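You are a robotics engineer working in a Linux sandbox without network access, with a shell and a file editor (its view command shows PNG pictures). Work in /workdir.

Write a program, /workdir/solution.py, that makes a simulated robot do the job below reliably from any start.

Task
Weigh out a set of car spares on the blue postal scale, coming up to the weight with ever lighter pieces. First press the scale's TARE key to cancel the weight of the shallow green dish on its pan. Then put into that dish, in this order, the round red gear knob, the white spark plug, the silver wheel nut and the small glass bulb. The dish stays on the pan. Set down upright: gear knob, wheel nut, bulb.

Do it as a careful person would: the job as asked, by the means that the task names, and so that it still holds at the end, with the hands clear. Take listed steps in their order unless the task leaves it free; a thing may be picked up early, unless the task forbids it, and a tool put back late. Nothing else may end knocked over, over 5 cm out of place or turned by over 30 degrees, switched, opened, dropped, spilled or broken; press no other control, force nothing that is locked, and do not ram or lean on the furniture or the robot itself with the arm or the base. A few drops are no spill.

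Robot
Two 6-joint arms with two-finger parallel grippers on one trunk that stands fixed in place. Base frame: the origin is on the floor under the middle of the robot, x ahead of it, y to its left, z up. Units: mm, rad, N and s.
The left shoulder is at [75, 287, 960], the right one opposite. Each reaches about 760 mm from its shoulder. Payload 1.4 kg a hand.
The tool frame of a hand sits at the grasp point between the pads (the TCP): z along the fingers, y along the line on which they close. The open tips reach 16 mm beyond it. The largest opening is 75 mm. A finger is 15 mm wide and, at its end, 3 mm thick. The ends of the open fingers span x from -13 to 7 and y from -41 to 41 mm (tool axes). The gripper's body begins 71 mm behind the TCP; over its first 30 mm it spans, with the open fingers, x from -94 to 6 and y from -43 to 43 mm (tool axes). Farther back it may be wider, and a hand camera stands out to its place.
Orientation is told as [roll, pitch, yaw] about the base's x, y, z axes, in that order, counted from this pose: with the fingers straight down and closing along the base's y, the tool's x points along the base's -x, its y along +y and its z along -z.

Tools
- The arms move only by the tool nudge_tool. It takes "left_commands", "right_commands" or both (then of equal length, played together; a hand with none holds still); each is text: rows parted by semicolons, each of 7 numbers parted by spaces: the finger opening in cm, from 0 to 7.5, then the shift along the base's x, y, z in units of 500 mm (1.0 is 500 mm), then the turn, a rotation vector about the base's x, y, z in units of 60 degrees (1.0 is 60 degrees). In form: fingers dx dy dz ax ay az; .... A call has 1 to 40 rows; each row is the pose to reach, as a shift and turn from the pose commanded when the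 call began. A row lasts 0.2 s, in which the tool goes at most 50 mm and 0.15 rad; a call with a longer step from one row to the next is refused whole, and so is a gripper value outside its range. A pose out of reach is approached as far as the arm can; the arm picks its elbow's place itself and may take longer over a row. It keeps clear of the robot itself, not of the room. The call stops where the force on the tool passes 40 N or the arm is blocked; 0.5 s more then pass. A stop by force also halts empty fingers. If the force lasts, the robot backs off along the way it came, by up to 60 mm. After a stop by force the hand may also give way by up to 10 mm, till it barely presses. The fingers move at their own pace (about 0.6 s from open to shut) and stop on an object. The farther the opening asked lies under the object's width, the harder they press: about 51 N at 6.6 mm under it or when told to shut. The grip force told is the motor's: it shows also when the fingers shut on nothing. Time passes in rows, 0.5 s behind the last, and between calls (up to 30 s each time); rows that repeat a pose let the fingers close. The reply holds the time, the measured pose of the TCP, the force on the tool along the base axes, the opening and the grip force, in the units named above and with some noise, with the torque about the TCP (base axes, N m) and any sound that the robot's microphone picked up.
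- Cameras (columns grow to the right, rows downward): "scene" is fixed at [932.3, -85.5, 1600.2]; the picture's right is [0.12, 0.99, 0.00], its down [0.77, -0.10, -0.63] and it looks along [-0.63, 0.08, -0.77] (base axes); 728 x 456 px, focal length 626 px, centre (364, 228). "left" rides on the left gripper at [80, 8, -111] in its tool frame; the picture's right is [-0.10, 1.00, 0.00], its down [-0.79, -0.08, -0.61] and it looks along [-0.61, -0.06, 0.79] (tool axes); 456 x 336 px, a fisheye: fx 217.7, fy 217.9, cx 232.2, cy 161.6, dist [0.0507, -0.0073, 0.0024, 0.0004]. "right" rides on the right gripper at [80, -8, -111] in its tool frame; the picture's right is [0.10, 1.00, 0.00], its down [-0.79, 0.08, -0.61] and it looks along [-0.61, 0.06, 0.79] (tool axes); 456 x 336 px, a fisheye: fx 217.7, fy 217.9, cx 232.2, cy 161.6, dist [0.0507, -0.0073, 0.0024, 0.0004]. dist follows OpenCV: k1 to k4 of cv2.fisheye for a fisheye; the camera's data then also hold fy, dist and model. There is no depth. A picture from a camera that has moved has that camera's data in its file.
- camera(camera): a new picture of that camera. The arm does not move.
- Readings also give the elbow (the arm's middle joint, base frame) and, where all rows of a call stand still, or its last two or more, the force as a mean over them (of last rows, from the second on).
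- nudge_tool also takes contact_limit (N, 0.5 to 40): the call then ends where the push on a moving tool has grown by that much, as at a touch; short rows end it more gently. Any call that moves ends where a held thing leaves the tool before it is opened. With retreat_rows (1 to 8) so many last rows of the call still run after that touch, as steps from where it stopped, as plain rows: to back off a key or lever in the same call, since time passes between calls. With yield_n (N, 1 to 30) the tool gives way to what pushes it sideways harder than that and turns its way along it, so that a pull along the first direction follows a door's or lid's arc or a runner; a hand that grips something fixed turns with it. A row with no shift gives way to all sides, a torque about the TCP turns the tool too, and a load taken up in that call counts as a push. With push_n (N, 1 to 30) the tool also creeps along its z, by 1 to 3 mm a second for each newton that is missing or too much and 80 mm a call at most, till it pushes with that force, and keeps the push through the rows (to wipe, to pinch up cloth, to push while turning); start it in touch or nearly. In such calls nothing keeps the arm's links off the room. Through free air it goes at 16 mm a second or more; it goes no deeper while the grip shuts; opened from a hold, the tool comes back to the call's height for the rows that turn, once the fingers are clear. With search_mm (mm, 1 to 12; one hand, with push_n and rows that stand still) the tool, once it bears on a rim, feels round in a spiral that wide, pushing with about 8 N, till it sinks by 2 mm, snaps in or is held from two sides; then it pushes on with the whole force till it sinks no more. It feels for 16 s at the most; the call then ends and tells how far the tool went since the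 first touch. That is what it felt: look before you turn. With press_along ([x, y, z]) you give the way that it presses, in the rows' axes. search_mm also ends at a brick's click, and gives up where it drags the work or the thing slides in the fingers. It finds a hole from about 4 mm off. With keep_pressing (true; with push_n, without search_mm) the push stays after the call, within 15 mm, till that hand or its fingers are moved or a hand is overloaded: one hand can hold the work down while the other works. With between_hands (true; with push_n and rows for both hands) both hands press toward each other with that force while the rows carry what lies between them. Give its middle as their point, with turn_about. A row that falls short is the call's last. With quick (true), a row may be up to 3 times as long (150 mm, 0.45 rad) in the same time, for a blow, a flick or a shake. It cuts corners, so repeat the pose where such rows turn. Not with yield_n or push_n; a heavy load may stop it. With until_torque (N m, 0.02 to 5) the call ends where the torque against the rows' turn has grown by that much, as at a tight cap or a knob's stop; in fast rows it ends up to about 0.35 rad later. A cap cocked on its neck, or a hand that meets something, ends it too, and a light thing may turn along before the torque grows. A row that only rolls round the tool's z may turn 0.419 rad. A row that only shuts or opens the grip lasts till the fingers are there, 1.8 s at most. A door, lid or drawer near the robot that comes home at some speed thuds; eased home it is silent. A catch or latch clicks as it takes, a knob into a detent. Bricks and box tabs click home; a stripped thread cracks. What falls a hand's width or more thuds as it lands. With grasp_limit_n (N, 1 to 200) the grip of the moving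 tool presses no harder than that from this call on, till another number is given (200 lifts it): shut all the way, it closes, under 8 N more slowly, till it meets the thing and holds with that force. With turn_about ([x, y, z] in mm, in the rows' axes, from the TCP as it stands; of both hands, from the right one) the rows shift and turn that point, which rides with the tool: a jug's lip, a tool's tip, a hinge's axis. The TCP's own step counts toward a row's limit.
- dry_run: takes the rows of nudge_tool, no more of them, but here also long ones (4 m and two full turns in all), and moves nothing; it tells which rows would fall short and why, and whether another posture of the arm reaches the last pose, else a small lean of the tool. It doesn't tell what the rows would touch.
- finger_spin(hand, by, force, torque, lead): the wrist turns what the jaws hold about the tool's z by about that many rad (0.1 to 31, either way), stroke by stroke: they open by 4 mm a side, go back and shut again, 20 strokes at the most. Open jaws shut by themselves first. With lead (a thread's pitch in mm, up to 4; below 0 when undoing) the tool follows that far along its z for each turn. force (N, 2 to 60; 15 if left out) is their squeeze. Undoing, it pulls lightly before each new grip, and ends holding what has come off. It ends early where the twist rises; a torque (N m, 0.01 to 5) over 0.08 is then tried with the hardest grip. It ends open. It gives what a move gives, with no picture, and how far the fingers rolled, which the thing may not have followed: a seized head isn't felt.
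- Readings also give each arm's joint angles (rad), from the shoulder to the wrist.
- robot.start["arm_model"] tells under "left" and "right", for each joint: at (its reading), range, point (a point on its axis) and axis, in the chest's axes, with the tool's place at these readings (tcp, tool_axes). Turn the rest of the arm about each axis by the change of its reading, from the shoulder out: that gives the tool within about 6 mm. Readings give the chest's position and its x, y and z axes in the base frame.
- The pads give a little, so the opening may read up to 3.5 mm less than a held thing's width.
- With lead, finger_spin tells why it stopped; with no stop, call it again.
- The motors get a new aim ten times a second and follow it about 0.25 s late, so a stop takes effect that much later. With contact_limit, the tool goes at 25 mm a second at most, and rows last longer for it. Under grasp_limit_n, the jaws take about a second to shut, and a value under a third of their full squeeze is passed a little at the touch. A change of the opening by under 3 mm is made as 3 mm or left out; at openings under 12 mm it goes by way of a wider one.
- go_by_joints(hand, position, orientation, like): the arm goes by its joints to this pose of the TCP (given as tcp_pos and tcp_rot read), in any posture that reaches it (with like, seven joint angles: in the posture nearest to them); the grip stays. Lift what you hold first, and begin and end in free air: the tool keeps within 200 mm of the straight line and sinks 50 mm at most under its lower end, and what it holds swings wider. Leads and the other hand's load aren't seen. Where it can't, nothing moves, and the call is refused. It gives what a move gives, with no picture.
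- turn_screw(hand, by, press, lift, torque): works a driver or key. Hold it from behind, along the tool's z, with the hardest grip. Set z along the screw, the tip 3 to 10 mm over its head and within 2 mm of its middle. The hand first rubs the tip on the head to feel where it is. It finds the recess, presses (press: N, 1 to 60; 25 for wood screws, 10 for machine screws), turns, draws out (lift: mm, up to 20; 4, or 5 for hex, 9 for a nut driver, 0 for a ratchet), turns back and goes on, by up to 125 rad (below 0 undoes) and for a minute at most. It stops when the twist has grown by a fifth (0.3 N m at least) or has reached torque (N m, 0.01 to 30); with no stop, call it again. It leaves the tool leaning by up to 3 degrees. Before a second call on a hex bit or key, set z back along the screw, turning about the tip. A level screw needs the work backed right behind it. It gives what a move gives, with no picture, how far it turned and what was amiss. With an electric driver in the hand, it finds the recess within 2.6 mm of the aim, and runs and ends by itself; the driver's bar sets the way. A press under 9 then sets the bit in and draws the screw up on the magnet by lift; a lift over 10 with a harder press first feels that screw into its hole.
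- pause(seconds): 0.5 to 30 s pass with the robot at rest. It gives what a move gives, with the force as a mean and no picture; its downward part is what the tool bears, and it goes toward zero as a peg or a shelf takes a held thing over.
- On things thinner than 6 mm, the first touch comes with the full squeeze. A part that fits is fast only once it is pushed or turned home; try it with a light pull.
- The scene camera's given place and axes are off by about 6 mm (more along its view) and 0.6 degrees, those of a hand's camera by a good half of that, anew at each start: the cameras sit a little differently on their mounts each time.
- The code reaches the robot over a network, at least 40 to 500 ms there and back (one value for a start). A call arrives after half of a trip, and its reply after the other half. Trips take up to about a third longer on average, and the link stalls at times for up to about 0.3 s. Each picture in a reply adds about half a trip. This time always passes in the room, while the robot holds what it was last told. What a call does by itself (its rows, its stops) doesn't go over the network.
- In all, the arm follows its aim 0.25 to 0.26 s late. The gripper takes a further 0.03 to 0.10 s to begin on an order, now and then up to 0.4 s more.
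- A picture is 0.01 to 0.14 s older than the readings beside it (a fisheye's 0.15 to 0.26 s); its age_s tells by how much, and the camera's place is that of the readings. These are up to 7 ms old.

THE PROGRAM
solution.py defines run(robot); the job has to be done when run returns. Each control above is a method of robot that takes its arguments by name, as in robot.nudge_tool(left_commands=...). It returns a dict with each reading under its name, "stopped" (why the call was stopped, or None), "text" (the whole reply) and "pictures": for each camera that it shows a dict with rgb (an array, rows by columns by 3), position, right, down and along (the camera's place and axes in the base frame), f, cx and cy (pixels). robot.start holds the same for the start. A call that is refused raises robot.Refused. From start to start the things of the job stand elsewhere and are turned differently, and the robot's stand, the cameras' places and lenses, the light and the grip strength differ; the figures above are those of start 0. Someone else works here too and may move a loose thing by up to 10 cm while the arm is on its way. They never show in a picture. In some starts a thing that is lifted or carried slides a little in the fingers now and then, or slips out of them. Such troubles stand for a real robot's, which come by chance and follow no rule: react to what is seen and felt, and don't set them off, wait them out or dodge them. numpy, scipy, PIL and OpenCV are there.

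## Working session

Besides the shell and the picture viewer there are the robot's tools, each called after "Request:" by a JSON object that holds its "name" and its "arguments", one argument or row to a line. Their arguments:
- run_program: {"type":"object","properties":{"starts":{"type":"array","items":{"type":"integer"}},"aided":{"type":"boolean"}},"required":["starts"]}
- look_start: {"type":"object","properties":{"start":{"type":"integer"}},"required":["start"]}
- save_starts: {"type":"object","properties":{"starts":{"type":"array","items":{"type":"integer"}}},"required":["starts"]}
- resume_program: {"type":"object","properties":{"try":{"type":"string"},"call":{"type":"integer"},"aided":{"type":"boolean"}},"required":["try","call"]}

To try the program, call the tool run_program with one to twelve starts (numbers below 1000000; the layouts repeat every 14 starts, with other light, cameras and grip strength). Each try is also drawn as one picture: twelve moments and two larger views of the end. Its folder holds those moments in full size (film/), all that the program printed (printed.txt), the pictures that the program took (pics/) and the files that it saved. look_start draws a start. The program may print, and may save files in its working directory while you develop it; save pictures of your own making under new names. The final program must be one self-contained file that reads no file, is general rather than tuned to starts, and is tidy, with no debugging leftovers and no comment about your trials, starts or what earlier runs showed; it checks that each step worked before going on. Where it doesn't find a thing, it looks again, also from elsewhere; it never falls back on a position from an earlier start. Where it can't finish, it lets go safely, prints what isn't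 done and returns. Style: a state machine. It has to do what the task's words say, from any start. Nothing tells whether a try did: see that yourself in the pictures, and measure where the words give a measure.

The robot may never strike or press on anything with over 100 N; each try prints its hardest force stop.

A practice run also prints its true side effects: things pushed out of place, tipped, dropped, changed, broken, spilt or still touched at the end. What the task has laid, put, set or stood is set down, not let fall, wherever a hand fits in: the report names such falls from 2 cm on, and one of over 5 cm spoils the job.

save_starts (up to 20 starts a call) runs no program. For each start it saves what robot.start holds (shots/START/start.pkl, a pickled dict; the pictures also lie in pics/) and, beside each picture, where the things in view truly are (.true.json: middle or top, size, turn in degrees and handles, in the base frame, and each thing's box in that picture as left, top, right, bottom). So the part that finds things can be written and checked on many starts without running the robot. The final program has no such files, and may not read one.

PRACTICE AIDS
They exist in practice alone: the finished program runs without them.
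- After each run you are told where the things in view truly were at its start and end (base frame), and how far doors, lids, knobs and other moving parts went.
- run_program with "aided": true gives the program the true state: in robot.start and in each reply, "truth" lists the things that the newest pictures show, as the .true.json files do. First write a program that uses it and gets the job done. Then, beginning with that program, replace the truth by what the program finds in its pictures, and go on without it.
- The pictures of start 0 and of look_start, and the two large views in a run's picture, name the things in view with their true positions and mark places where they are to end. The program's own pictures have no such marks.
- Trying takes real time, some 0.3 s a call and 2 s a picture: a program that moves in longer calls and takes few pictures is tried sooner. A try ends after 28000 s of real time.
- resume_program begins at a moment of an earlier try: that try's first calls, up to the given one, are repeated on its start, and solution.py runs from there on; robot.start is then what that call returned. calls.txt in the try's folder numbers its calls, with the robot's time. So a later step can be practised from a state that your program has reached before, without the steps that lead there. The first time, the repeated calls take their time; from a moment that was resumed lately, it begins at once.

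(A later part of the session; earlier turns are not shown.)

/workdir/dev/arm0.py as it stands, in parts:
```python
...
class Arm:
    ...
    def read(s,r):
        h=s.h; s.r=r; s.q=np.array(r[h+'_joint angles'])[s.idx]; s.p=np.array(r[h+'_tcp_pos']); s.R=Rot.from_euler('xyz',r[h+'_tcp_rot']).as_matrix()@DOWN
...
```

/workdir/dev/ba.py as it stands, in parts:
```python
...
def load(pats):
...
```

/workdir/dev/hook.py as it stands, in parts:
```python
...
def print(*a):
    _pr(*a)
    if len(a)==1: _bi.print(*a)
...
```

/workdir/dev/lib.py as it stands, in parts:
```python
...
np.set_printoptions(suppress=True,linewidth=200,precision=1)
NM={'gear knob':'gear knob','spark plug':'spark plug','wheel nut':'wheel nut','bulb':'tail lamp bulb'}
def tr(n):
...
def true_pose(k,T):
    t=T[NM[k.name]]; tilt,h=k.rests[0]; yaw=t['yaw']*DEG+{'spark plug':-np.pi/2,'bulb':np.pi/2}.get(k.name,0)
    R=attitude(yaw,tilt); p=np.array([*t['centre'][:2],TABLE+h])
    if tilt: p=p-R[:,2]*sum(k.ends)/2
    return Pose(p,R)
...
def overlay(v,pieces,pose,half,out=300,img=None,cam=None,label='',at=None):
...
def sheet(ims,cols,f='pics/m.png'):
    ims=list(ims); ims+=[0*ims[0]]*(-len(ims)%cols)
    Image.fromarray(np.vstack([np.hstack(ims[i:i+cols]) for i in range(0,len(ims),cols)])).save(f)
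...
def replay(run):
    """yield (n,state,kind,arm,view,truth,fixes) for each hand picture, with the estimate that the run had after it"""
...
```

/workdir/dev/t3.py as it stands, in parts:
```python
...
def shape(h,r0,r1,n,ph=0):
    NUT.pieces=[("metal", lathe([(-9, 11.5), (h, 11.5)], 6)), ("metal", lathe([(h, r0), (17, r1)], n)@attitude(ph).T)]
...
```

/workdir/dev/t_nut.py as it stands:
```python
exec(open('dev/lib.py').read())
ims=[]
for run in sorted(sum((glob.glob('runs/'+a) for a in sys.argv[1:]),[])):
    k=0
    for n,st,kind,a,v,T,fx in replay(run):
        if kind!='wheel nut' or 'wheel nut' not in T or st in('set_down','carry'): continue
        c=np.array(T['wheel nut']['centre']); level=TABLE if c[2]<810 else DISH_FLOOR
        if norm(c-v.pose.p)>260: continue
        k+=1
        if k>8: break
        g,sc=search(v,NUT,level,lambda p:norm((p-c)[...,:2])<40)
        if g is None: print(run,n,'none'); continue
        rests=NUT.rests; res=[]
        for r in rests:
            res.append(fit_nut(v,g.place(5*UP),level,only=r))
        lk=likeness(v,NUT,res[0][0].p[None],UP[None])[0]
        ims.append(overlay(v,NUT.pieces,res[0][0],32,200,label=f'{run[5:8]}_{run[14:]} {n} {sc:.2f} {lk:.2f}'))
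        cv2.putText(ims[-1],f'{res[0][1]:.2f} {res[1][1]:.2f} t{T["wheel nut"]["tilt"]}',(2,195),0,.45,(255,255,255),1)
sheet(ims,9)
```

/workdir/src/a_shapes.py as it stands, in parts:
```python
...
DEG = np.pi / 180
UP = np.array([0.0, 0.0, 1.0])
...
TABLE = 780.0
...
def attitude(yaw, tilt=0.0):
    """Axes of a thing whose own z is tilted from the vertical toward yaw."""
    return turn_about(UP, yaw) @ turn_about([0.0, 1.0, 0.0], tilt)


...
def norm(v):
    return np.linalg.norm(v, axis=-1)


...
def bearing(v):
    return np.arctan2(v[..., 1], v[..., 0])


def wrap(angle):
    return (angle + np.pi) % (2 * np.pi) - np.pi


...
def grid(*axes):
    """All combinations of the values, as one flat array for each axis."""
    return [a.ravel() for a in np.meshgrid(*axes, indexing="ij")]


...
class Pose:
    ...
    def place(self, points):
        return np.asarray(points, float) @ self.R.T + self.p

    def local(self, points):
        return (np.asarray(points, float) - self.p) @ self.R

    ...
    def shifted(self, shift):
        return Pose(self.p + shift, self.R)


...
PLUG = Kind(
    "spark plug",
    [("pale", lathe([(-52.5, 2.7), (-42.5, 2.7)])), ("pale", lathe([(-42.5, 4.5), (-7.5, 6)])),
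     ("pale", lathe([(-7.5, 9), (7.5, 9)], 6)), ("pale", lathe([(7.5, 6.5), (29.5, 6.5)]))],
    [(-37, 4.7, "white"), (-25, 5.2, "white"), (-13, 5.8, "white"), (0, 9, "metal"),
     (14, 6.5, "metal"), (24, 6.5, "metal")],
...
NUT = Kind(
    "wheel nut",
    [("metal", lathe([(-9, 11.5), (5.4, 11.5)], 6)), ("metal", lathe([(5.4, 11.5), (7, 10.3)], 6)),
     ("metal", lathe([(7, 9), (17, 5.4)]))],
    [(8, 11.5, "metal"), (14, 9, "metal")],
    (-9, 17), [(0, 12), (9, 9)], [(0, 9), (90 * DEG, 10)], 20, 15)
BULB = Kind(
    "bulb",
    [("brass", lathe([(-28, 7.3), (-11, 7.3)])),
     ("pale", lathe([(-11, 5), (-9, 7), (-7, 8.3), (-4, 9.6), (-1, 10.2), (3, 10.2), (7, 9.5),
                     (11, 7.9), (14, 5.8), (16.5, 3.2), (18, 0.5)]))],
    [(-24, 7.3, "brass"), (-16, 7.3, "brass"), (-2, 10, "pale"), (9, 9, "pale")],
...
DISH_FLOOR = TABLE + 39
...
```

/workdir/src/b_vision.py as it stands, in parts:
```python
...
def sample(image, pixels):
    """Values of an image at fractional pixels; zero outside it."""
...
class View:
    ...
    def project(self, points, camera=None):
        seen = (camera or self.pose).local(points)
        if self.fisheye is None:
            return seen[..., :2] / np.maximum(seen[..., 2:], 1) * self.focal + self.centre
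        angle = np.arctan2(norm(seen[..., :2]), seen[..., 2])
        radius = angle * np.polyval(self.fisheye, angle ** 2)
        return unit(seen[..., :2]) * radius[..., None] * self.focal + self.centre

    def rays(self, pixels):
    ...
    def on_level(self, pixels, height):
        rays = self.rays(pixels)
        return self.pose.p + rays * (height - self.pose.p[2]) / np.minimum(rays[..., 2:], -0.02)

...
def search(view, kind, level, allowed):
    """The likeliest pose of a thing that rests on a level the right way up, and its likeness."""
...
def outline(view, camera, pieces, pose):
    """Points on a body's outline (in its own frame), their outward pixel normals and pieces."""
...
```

View /workdir/pics/m.png

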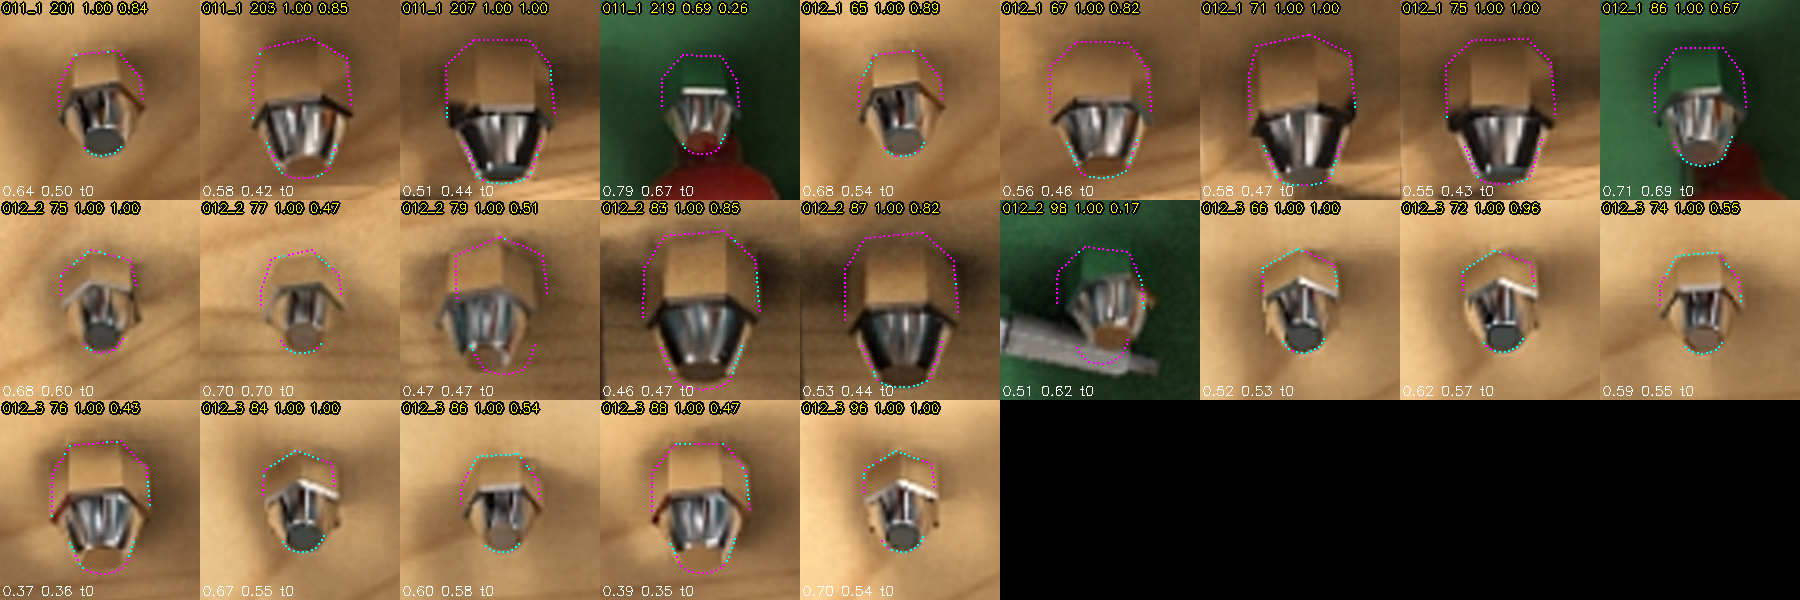

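```bash
cd /workdir && cat > dev/nut2.py <<'E'
def nut_lines():
    """Short strokes along the nut's edges and along the streaks that its cone mirrors.

    Each has a middle, a run, and the normals of the two faces that meet there.
    """
    def at(z, radius, angle):
        return np.array([radius * np.cos(angle * DEG), radius * np.sin(angle * DEG), z])

    lines = []
    for a in range(0, 360, 60):
        lines += [(at(-9, 11.5, a), at(5.4, 11.5, a), at(0, 1, a - 30), at(0, 1, a + 30))]
        lines += [(at(z, radius, a), at(z, radius, a + 60), at(0, 1, a + 30), at(*face, a + 30))
                  for z, radius, face in ((-9, 11.5, (-1, 0)), (5.4, 11.5, (0.6, 1)),
                                          (7, 10.3, (0.5, 1)))]
    for a in range(0, 360, 30):
        lines += [(at(8.5, 8.5, a), at(16, 5.8, a), at(0.36, 1, a - 10), at(0.36, 1, a + 10)),
                  (at(17, 5.4, a), at(17, 5.4, a + 30), at(0.36, 1, a + 15), UP)]
    strokes = []
    for start, end, *normals in lines:
        count = round(norm(end - start) / 1.5)
        run = (end - start) / count
        strokes += [(start + (k + 0.5) * run, run, *normals) for k in range(count)]
    return np.array(strokes).transpose(1, 0, 2)
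NUT_STROKES=nut_lines()
C0=float(os.environ.get('C0',.03))
def grain(view):
    light=cv2.GaussianBlur(np.log(view.rgb+20),(0,0),0.5)
    gy,gx=np.gradient(light,axis=(0,1))
    t=cv2.GaussianBlur(np.dstack([(gx*gx-gy*gy).mean(2),(2*gx*gy).mean(2),(gx*gx+gy*gy).mean(2)]),(0,0),.5)
    size=np.sqrt(t[...,2:])
    return t[...,:2]/(size+1e-6)/(size+C0)

def match_nut(view,poses,reach,G,step=1.0):
    middles,runs,*faces=NUT_STROKES
    shifts=np.transpose(grid(*[np.arange(-reach,reach+.01,step)]*2))
    best=(None,-1e9)
    for pose in poses:
        eye=pose.local(view.pose.p)-middles
        shown=np.any([np.sum(eye*f,1)>0 for f in faces],0)
        a,b=(view.project(pose.place((middles+k*runs)[shown])) for k in(-.5,.5))
        ang=2*bearing(b-a); L=norm(b-a)
        sc=-np.einsum('snk,nk->s',sample(G,(a+b)/2+shifts[:,None]),np.c_[np.cos(ang),np.sin(ang)]*L[:,None])/L.sum()
        k=sc.argmax()
        if sc[k]>best[1]:
            heart=pose.place(5*UP); ray=view.rays(view.project(heart)+shifts[k])
            best=(pose.shifted(view.pose.p+ray*norm(heart-view.pose.p)-heart),sc[k])
    return best
def fit_nut2(view,near,level,only):
    G=grain(view)*view.free[...,None]; tilt,h=only
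    def resting(heart,yaws):
        heart=view.on_level(view.project(heart),level+h+5*np.cos(tilt))
        return [Pose(heart-5*R[:,2],R) for R in attitude(yaws,tilt)@attitude(30*DEG if tilt else 0)]
    px=view.focal[0]/norm(near-view.pose.p)
    p,s=match_nut(view,resting(near,np.arange(0,360 if tilt else 60,12)*DEG),round(9*px),G)
    for _ in range(2):
        p,s=match_nut(view,resting(p.place(5*UP),bearing(p.R[:,2 if tilt else 0])+np.arange(-6,7,3)*DEG),1.5,G,.25)
    return p,s
E
sed -i 's/^ims=\[\]/exec(open("dev\/nut2.py").read()); fit_nut=fit_nut2\nims=[]/' dev/t_nut.py; time OMP_NUM_THREADS=1 C0=.04 python3 dev/t_nut.py '011*' '012*'
```

```text
real	0m6.288s
user	0m5.770s
sys	0m0.371s
```

View /workdir/pics/m.png

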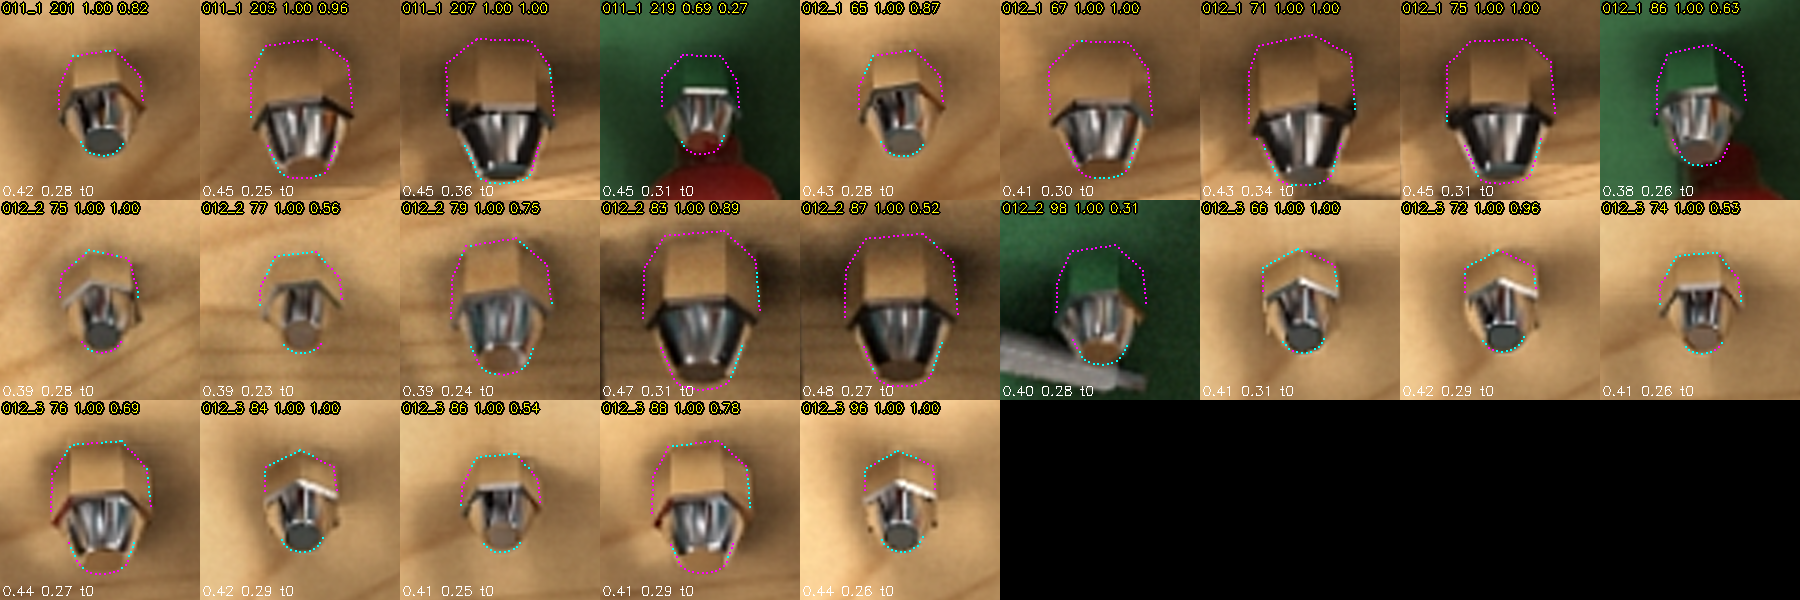

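```bash
cd /workdir && cat > dev/t_nut2.py <<'E'
exec(open('dev/lib.py').read());exec(open("dev/nut2.py").read())
D=[]
for run in sorted(sum((glob.glob('runs/'+a) for a in sys.argv[1:]),[])):
    for n,st,kind,a,v,T,fx in replay(run):
        if kind!='wheel nut' or 'wheel nut' not in T or st in('set_down','carry'): continue
        c=np.array(T['wheel nut']['centre']); level=TABLE if c[2]<810 else DISH_FLOOR
        if norm(c-v.pose.p)>260: continue
        g,sc=search(v,NUT,level,lambda p:norm((p-c)[...,:2])<40)
        D.append((v,g,level,T))
for C0 in(.01,.02,.04,.08):
    o=[]
    for v,g,level,T in D:
        (p,s),(_,s2)=[fit_nut2(v,g.place(5*UP),level,r) for r in NUT.rests]
        e=max(fit_nut2(v,g.p+d,level,NUT.rests[0])[1] for d in([35,0,0],[-35,0,0],[0,35,0]))
        b=fit_nut2(v,np.array(T['tail lamp bulb']['centre']),TABLE,NUT.rests[0])[1] if 'tail lamp bulb' in T else 0
        o.append((100*s,100*s2/s,100*e,100*b,wrap(6*(bearing(p.R[:,0])-T['wheel nut']['yaw']*DEG))/6/DEG))
    print(C0,np.percentile(o,[0,50,100],axis=0).T.tolist().__repr__()[:0],*np.percentile(o,[0,50,100],axis=0).T); 
print(np.array(o)[:,4])
E
OMP_NUM_THREADS=1 python3 dev/t_nut2.py '011*' '012*'
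```

```text
0.01  [45.7 51.6 56.3] [56.7 69.5 81.5] [11.  20.9 56.3] [ 0.  13.2 32. ] [-30.    0.5  29. ]
0.02  [42.6 47.8 53.3] [55.8 68.7 79.3] [ 8.  16.9 53.4] [ 0.  12.8 28.4] [-30. -28.  29.]
0.04  [38.3 42.2 48.5] [55.6 67.7 80.6] [ 5.2 12.6 48.5] [ 0.  11.8 23.5] [-30.  -27.5  29. ]
0.08  [31.  35.  41.3] [56.9 67.3 84.6] [ 3.8 10.8 41.3] [ 0.  10.5 17.8] [-30. -28.  29.]
[-30. -30. -30. -29. -30.  27. -27. -30. -22. -30. -30. -30. -30. -30. -26. -28.  29. -28.  29.  26. -28. -28.  29.  29.  29.  29. -25.  29. -25. -28. -28. -28.  29.  26.]
```

```bash
cd /workdir && cat > dev/moves.py <<'E'
"""true moves of the spares between pictures"""
exec(open('dev/lib.py').read())
for run in sorted(sum((glob.glob('runs/'+a) for a in sys.argv[1:]),[])):
    log=pickle.load(open(run+'/log.pkl','rb')); n=0; last={}; st={'name':'','kind':''}; print('==',run)
    for name,kw,r in log:
        if name in('nudge_tool','camera','pause'): n+=1
        if name=='state': st=kw
        if name not in('camera','start'): continue
        for t in r.get('truth',[]):
            if 'centre' in t and t['name'] in [*NM.values(),'coin dish','postal scale']:
                s=np.array([*t['centre'],t['yaw'],t['tilt']]); l=last.get(t['name'])
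                if l is not None and (np.abs(s-l[1])>[1,1,1,3,2]).any(): print(f"  {l[0]}-{n} {st['name']}/{(st['kind'] or '')[-4:]}: {t['name'][-4:]}",s.astype(int),(s-l[1]).astype(int))
                last[t['name']]=(n,s)
E
python3 dev/moves.py '012*'; python3 dev/show.py 012_start1 '[79,86,104,111]' 4 1;cp pics/m.png pics/m1.png; python3 dev/show.py 012_start2 '[17,19,22,24,26,28,32,40,42,44,48,51]' 4 1; python3 -c "
from PIL import Image; import numpy as np
Image.fromarray(np.vstack([np.array(Image.open('/workdir/pics/'+f)) for f in('m1.png','m.png')])).save('/workdir/pics/m.png')"
```

```text
== runs/012_start1
  26-30 set_down/knob: knob [578 -38 878  10   0] [ 64 169  74  14   0]
  30-37 inspect/knob: knob [581 -35 844  10   0] [  3   3 -34   0   0]
  49-53 set_down/plug: plug [483 -45 860 166   1] [ 48 196  71 144   1]
  53-60 inspect/plug: plug [492 -27 829 167   0] [  9  18 -31   1  -1]
  75-79 set_down/ nut:  nut [544   2 867 133   1] [ 134 -204   74  -20    1]
  79-86 inspect/ nut:  nut [551  -9 833 133   0] [  7 -11 -34   0  -1]
  100-104 set_down/bulb: bulb [519 -42 866  54   1] [  30 -197   76  -57    1]
  104-112 survey/bulb: knob [587 -31 844   7   0] [ 6  4  0 -3  0]
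  104-112 survey/bulb: bulb [541 -58 830  53   0] [ 22 -16 -36  -1  -1]
== runs/012_start2
  17-19 descend/knob: knob [ 637 -355  804    0    0] [ 85 -42   0  -3   0]
  28-32 set_down/knob: knob [632  -5 890  25   2] [ -5 350  86  25   2]
  32-40 inspect/knob: knob [632  15 844  25   0] [  0  20 -46   0  -2]
  59-63 set_down/plug: plug [553 -11 873 -44   1] [-53 143  84  -5   1]
  63-70 inspect/plug: plug [546 -17 829 -45   0] [ -7  -6 -44  -1  -1]
  87-91 set_down/ nut:  nut [529  11 870 -77   2] [  18 -261   77  -26    2]
  91-98 inspect/ nut: plug [547 -20 829 -45   0] [ 1 -3  0  0  0]
  91-98 inspect/ nut:  nut [540  10 833 -76   0] [ 11  -1 -37   1  -2]
== runs/012_start3
  21-25 set_down/knob: knob [519 -44 883   0   2] [ 34 238  79  46   2]
  25-32 inspect/knob: knob [525 -40 844  -2   0] [  6   4 -39  -2  -2]
  50-54 set_down/plug: plug [568 -55 860 117   4] [-59 177  71  50   4]
  54-61 inspect/plug: plug [590 -38 829 116   0] [ 22  17 -31  -1  -4]
```

View /workdir/pics/m.png

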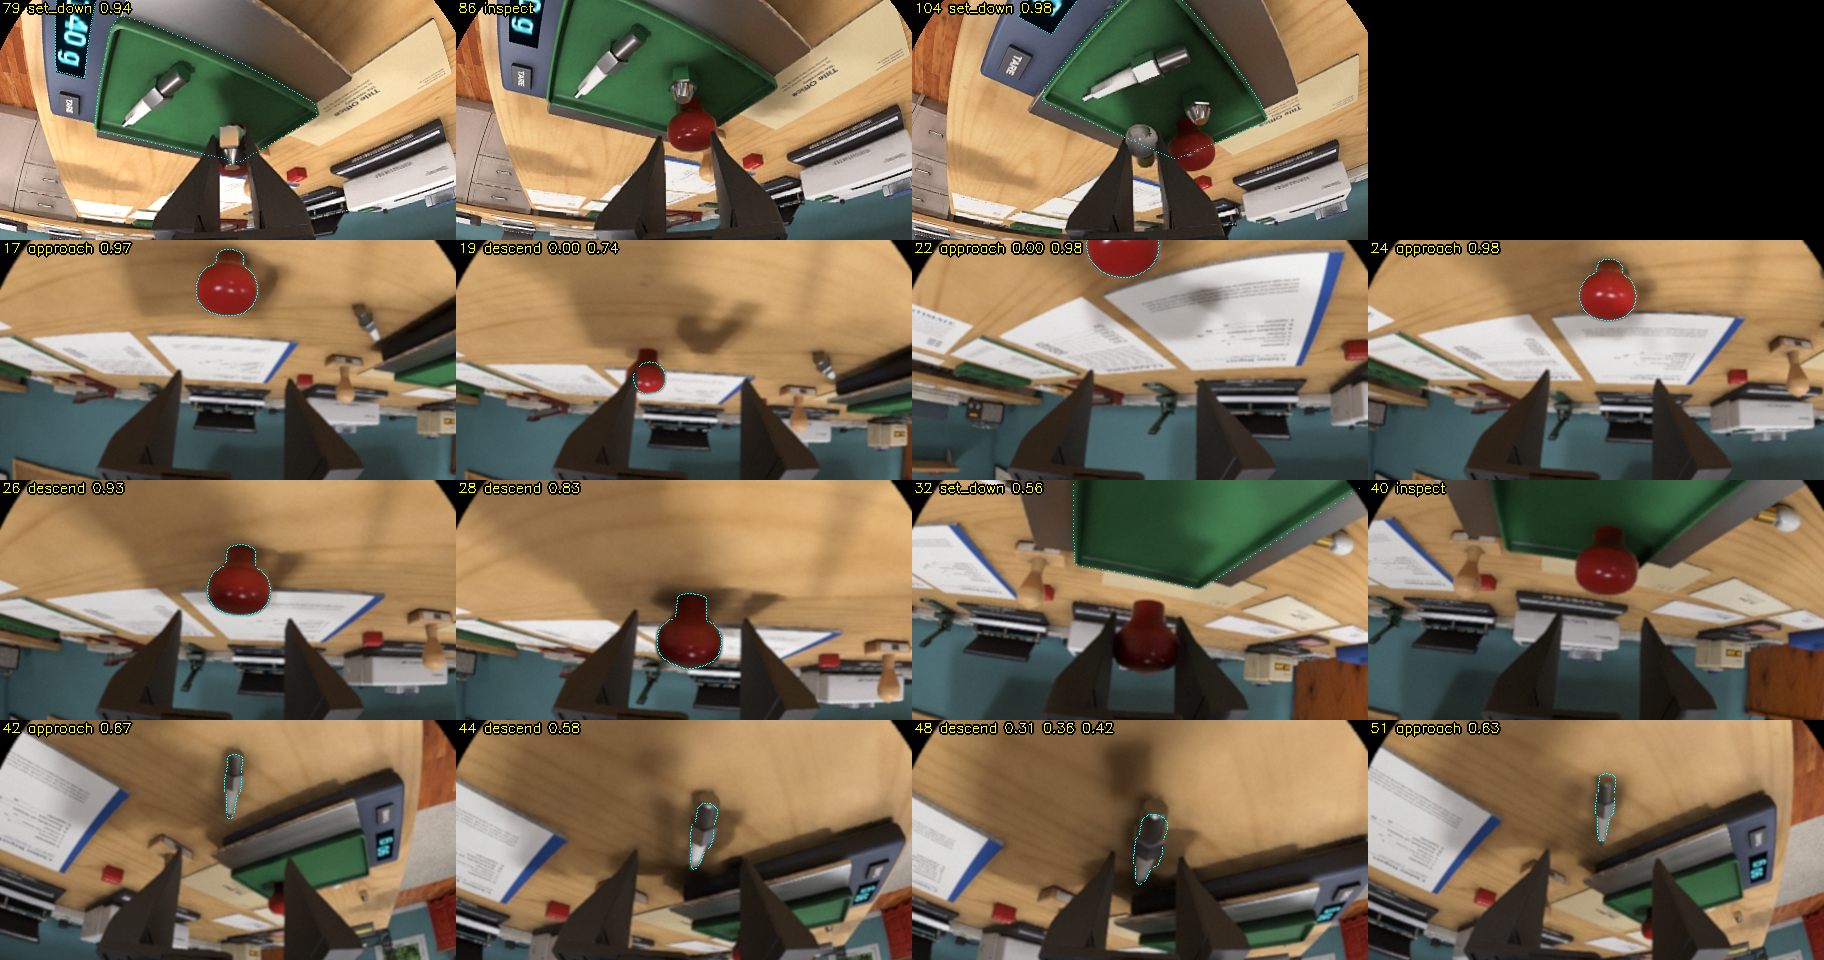

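```bash
cd /workdir && cat > dev/nut2.py <<'E'
def around(z, radius, degrees):
    return np.array([radius * np.cos(degrees * DEG), radius * np.sin(degrees * DEG), z])

def ring(z, radius, sides, slope=0.0):
    step = 360 // sides
    return [(around(z, radius, a), around(z, radius, a + step), around(0, 1, a + step / 2),
             around(slope, 1, a + step / 2)) for a in range(0, 360, step)]

def ribs(low, high, sides):
    step, slope = 360 // sides, (low[1] - high[1]) / (high[0] - low[0])
    return [(around(*low, a), around(*high, a), around(slope, 1, a - step / 2),
             around(slope, 1, a + step / 2)) for a in range(0, 360, step)]

def creases(lines):
    strokes = []
    for start, end, *normals in lines:
        marks = np.linspace(start, end, round(norm(end - start) / 1.5) + 1)
        strokes += [(a, b, *normals) for a, b in zip(marks, marks[1:])]
    return np.array(strokes).transpose(1, 0, 2)
NUT.creases=creases(ribs((-9,11.5),(5.4,11.5),6)+ring(-9,11.5,6,-99)+ring(5.4,11.5,6,.6)+ring(7,10.3,6,.5)+ribs((8.5,8.5),(16,5.8),12)+ring(17,5.4,12,99))
PLUG.creases=creases(ribs((-7.5,9),(7.5,9),6)+ring(-7.5,9,6)+ring(7.5,9,6)+ring(29.5,6.5,12)+ring(-42.5,4.5,12))
BULB.creases=creases(ring(-28,7.3,12)+ring(-11,7.3,12))
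C0=.02
def grain(view):
    light=cv2.GaussianBlur(np.log(view.rgb+20),(0,0),0.5)
    gy,gx=np.gradient(light,axis=(0,1))
    t=cv2.GaussianBlur(np.dstack([(gx*gx-gy*gy).mean(2),(2*gx*gy).mean(2),(gx*gx+gy*gy).mean(2)]),(0,0),.5)
    size=np.sqrt(t[...,2:])
    if THIN: return t[...,:2]/(size+1e-6)/(cv2.dilate(size,np.ones((3,3)))[...,None]+C0)
    return t[...,:2]/(size+1e-6)/(size+C0)
THIN=int(os.environ.get('THIN',1))
def strokes(view,kind,pose):
    starts,ends,*faces=kind.creases
    shown=np.any(np.sum((pose.local(view.pose.p)-starts)*faces,-1)>0,0)
    a,b=(view.project(pose.place(x[shown])) for x in(starts,ends))
    pix,nor=(a+b)/2,(b-a)[:,::-1]*[1,-1]
    if kind is NUT: return pix,nor
    P,N,_=outline(view,view.pose,kind.pieces,pose)
    return np.vstack([pix,view.project(pose.place(P))]),np.vstack([nor,1.5*N])
def match(view,kind,poses,reach,G,step=1.0):
    shifts=np.transpose(grid(*[np.arange(-reach,reach+.01,step)]*2))
    best=(None,-1e9)
    for pose in poses:
        pix,nor=strokes(view,kind,pose)
        ang=2*bearing(nor); L=norm(nor)
        sc=np.einsum('snk,nk->s',sample(G,pix+shifts[:,None]),np.c_[np.cos(ang),np.sin(ang),1+0*L]*L[:,None])/L.sum()
        k=sc.argmax()
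        if sc[k]>best[1]:
            ray=view.rays(view.project(pose.p)+shifts[k])
            best=(Pose(view.pose.p+ray*norm(pose.p-view.pose.p),pose.R),sc[k])
    return best
def fit2(view,kind,near,level,only):
    G=np.dstack([grain(view)*view.free[...,None],.3*(1-view.free)]); tilt,h=only
    def resting(p,yaws,lifts=(0,)):
        return [Pose(view.on_level(view.project(p),level+h+l),R) for l in lifts for R in attitude(yaws,tilt)@attitude(30*DEG if tilt and kind is NUT else 0)]
    px=view.focal[0]/norm(near.p-view.pose.p)
    yaws=np.arange(0,360 if tilt else 60,12)*DEG if kind is NUT else bearing(near.R[:,2])+np.arange(-20,21,4)*DEG
    p,s=match(view,kind,resting(near.p,yaws),round(10*px),G)
    for r,st,dy in((3,.5,3),(1,.25,1.5)):
        p,s=match(view,kind,resting(p.p,bearing(p.R[:,2 if tilt else 0])+np.arange(-2,3)*dy*DEG,(-8,-4,0,4,8)),r,G,st)
    return p,s
E
cat > dev/t_nut.py <<'E'
exec(open('dev/lib.py').read());exec(open("dev/nut2.py").read())
K=eval(sys.argv[1]); ims=[]
for run in sorted(sum((glob.glob('runs/'+a) for a in sys.argv[2:]),[])):
    k=0
    for n,st,kind,a,v,T,fx in replay(run):
        if kind!=K.name or NM[kind] not in T or st in('set_down','carry'): continue
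        c=np.array(T[NM[kind]]['centre']); level=TABLE if c[2]<810 else DISH_FLOOR
        if norm(c-v.pose.p)>260: continue
        k+=1
        if k>int(os.environ.get('N',8)): break
        g,sc=search(v,K,level,lambda p:norm((p-c)[...,:2])<50)
        if g is None: print(run,n,'none'); continue
        res=[fit2(v,K,g,level,r) for r in K.rests]; p=res[0][0]
        ims.append(overlay(v,K.pieces,p,{NUT:32,PLUG:62,BULB:40}[K],200,label=f'{run[5:8]}_{run[14:]} {n} {sc:.2f}',at=p.place(UP*sum(K.ends)/2)))
        cv2.putText(ims[-1],' '.join('%.2f'%r[1] for r in res)+f' dz{p.p[2]-level-K.rests[0][1]:.0f} yaw{wrap(bearing(p.R[:,2])-bearing(true_pose(K,T).R[:,2]))/DEG:.0f}',(2,195),0,.45,(255,255,255),1)
sheet(ims,9)
E
time OMP_NUM_THREADS=1 python3 dev/t_nut.py PLUG '011*' '012*'; cp pics/m.png pics/m1.png; N=13 OMP_NUM_THREADS=1 python3 dev/t_nut.py BULB '011*' '012*'; cat > dev/stack.py <<'E'
from PIL import Image; import numpy as np,sys
a=[np.array(Image.open('/workdir/pics/'+f)) for f in(sys.argv[1:] or ('m1.png','m.png'))]; w=max(x.shape[1] for x in a)
Image.fromarray(np.vstack([np.pad(x,((0,0),(0,w-x.shape[1]),(0,0))) for x in a])).save('/workdir/pics/m.png')
E
python3 dev/stack.py
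```

```text
real	0m11.059s
user	0m10.466s
sys	0m0.462s
```

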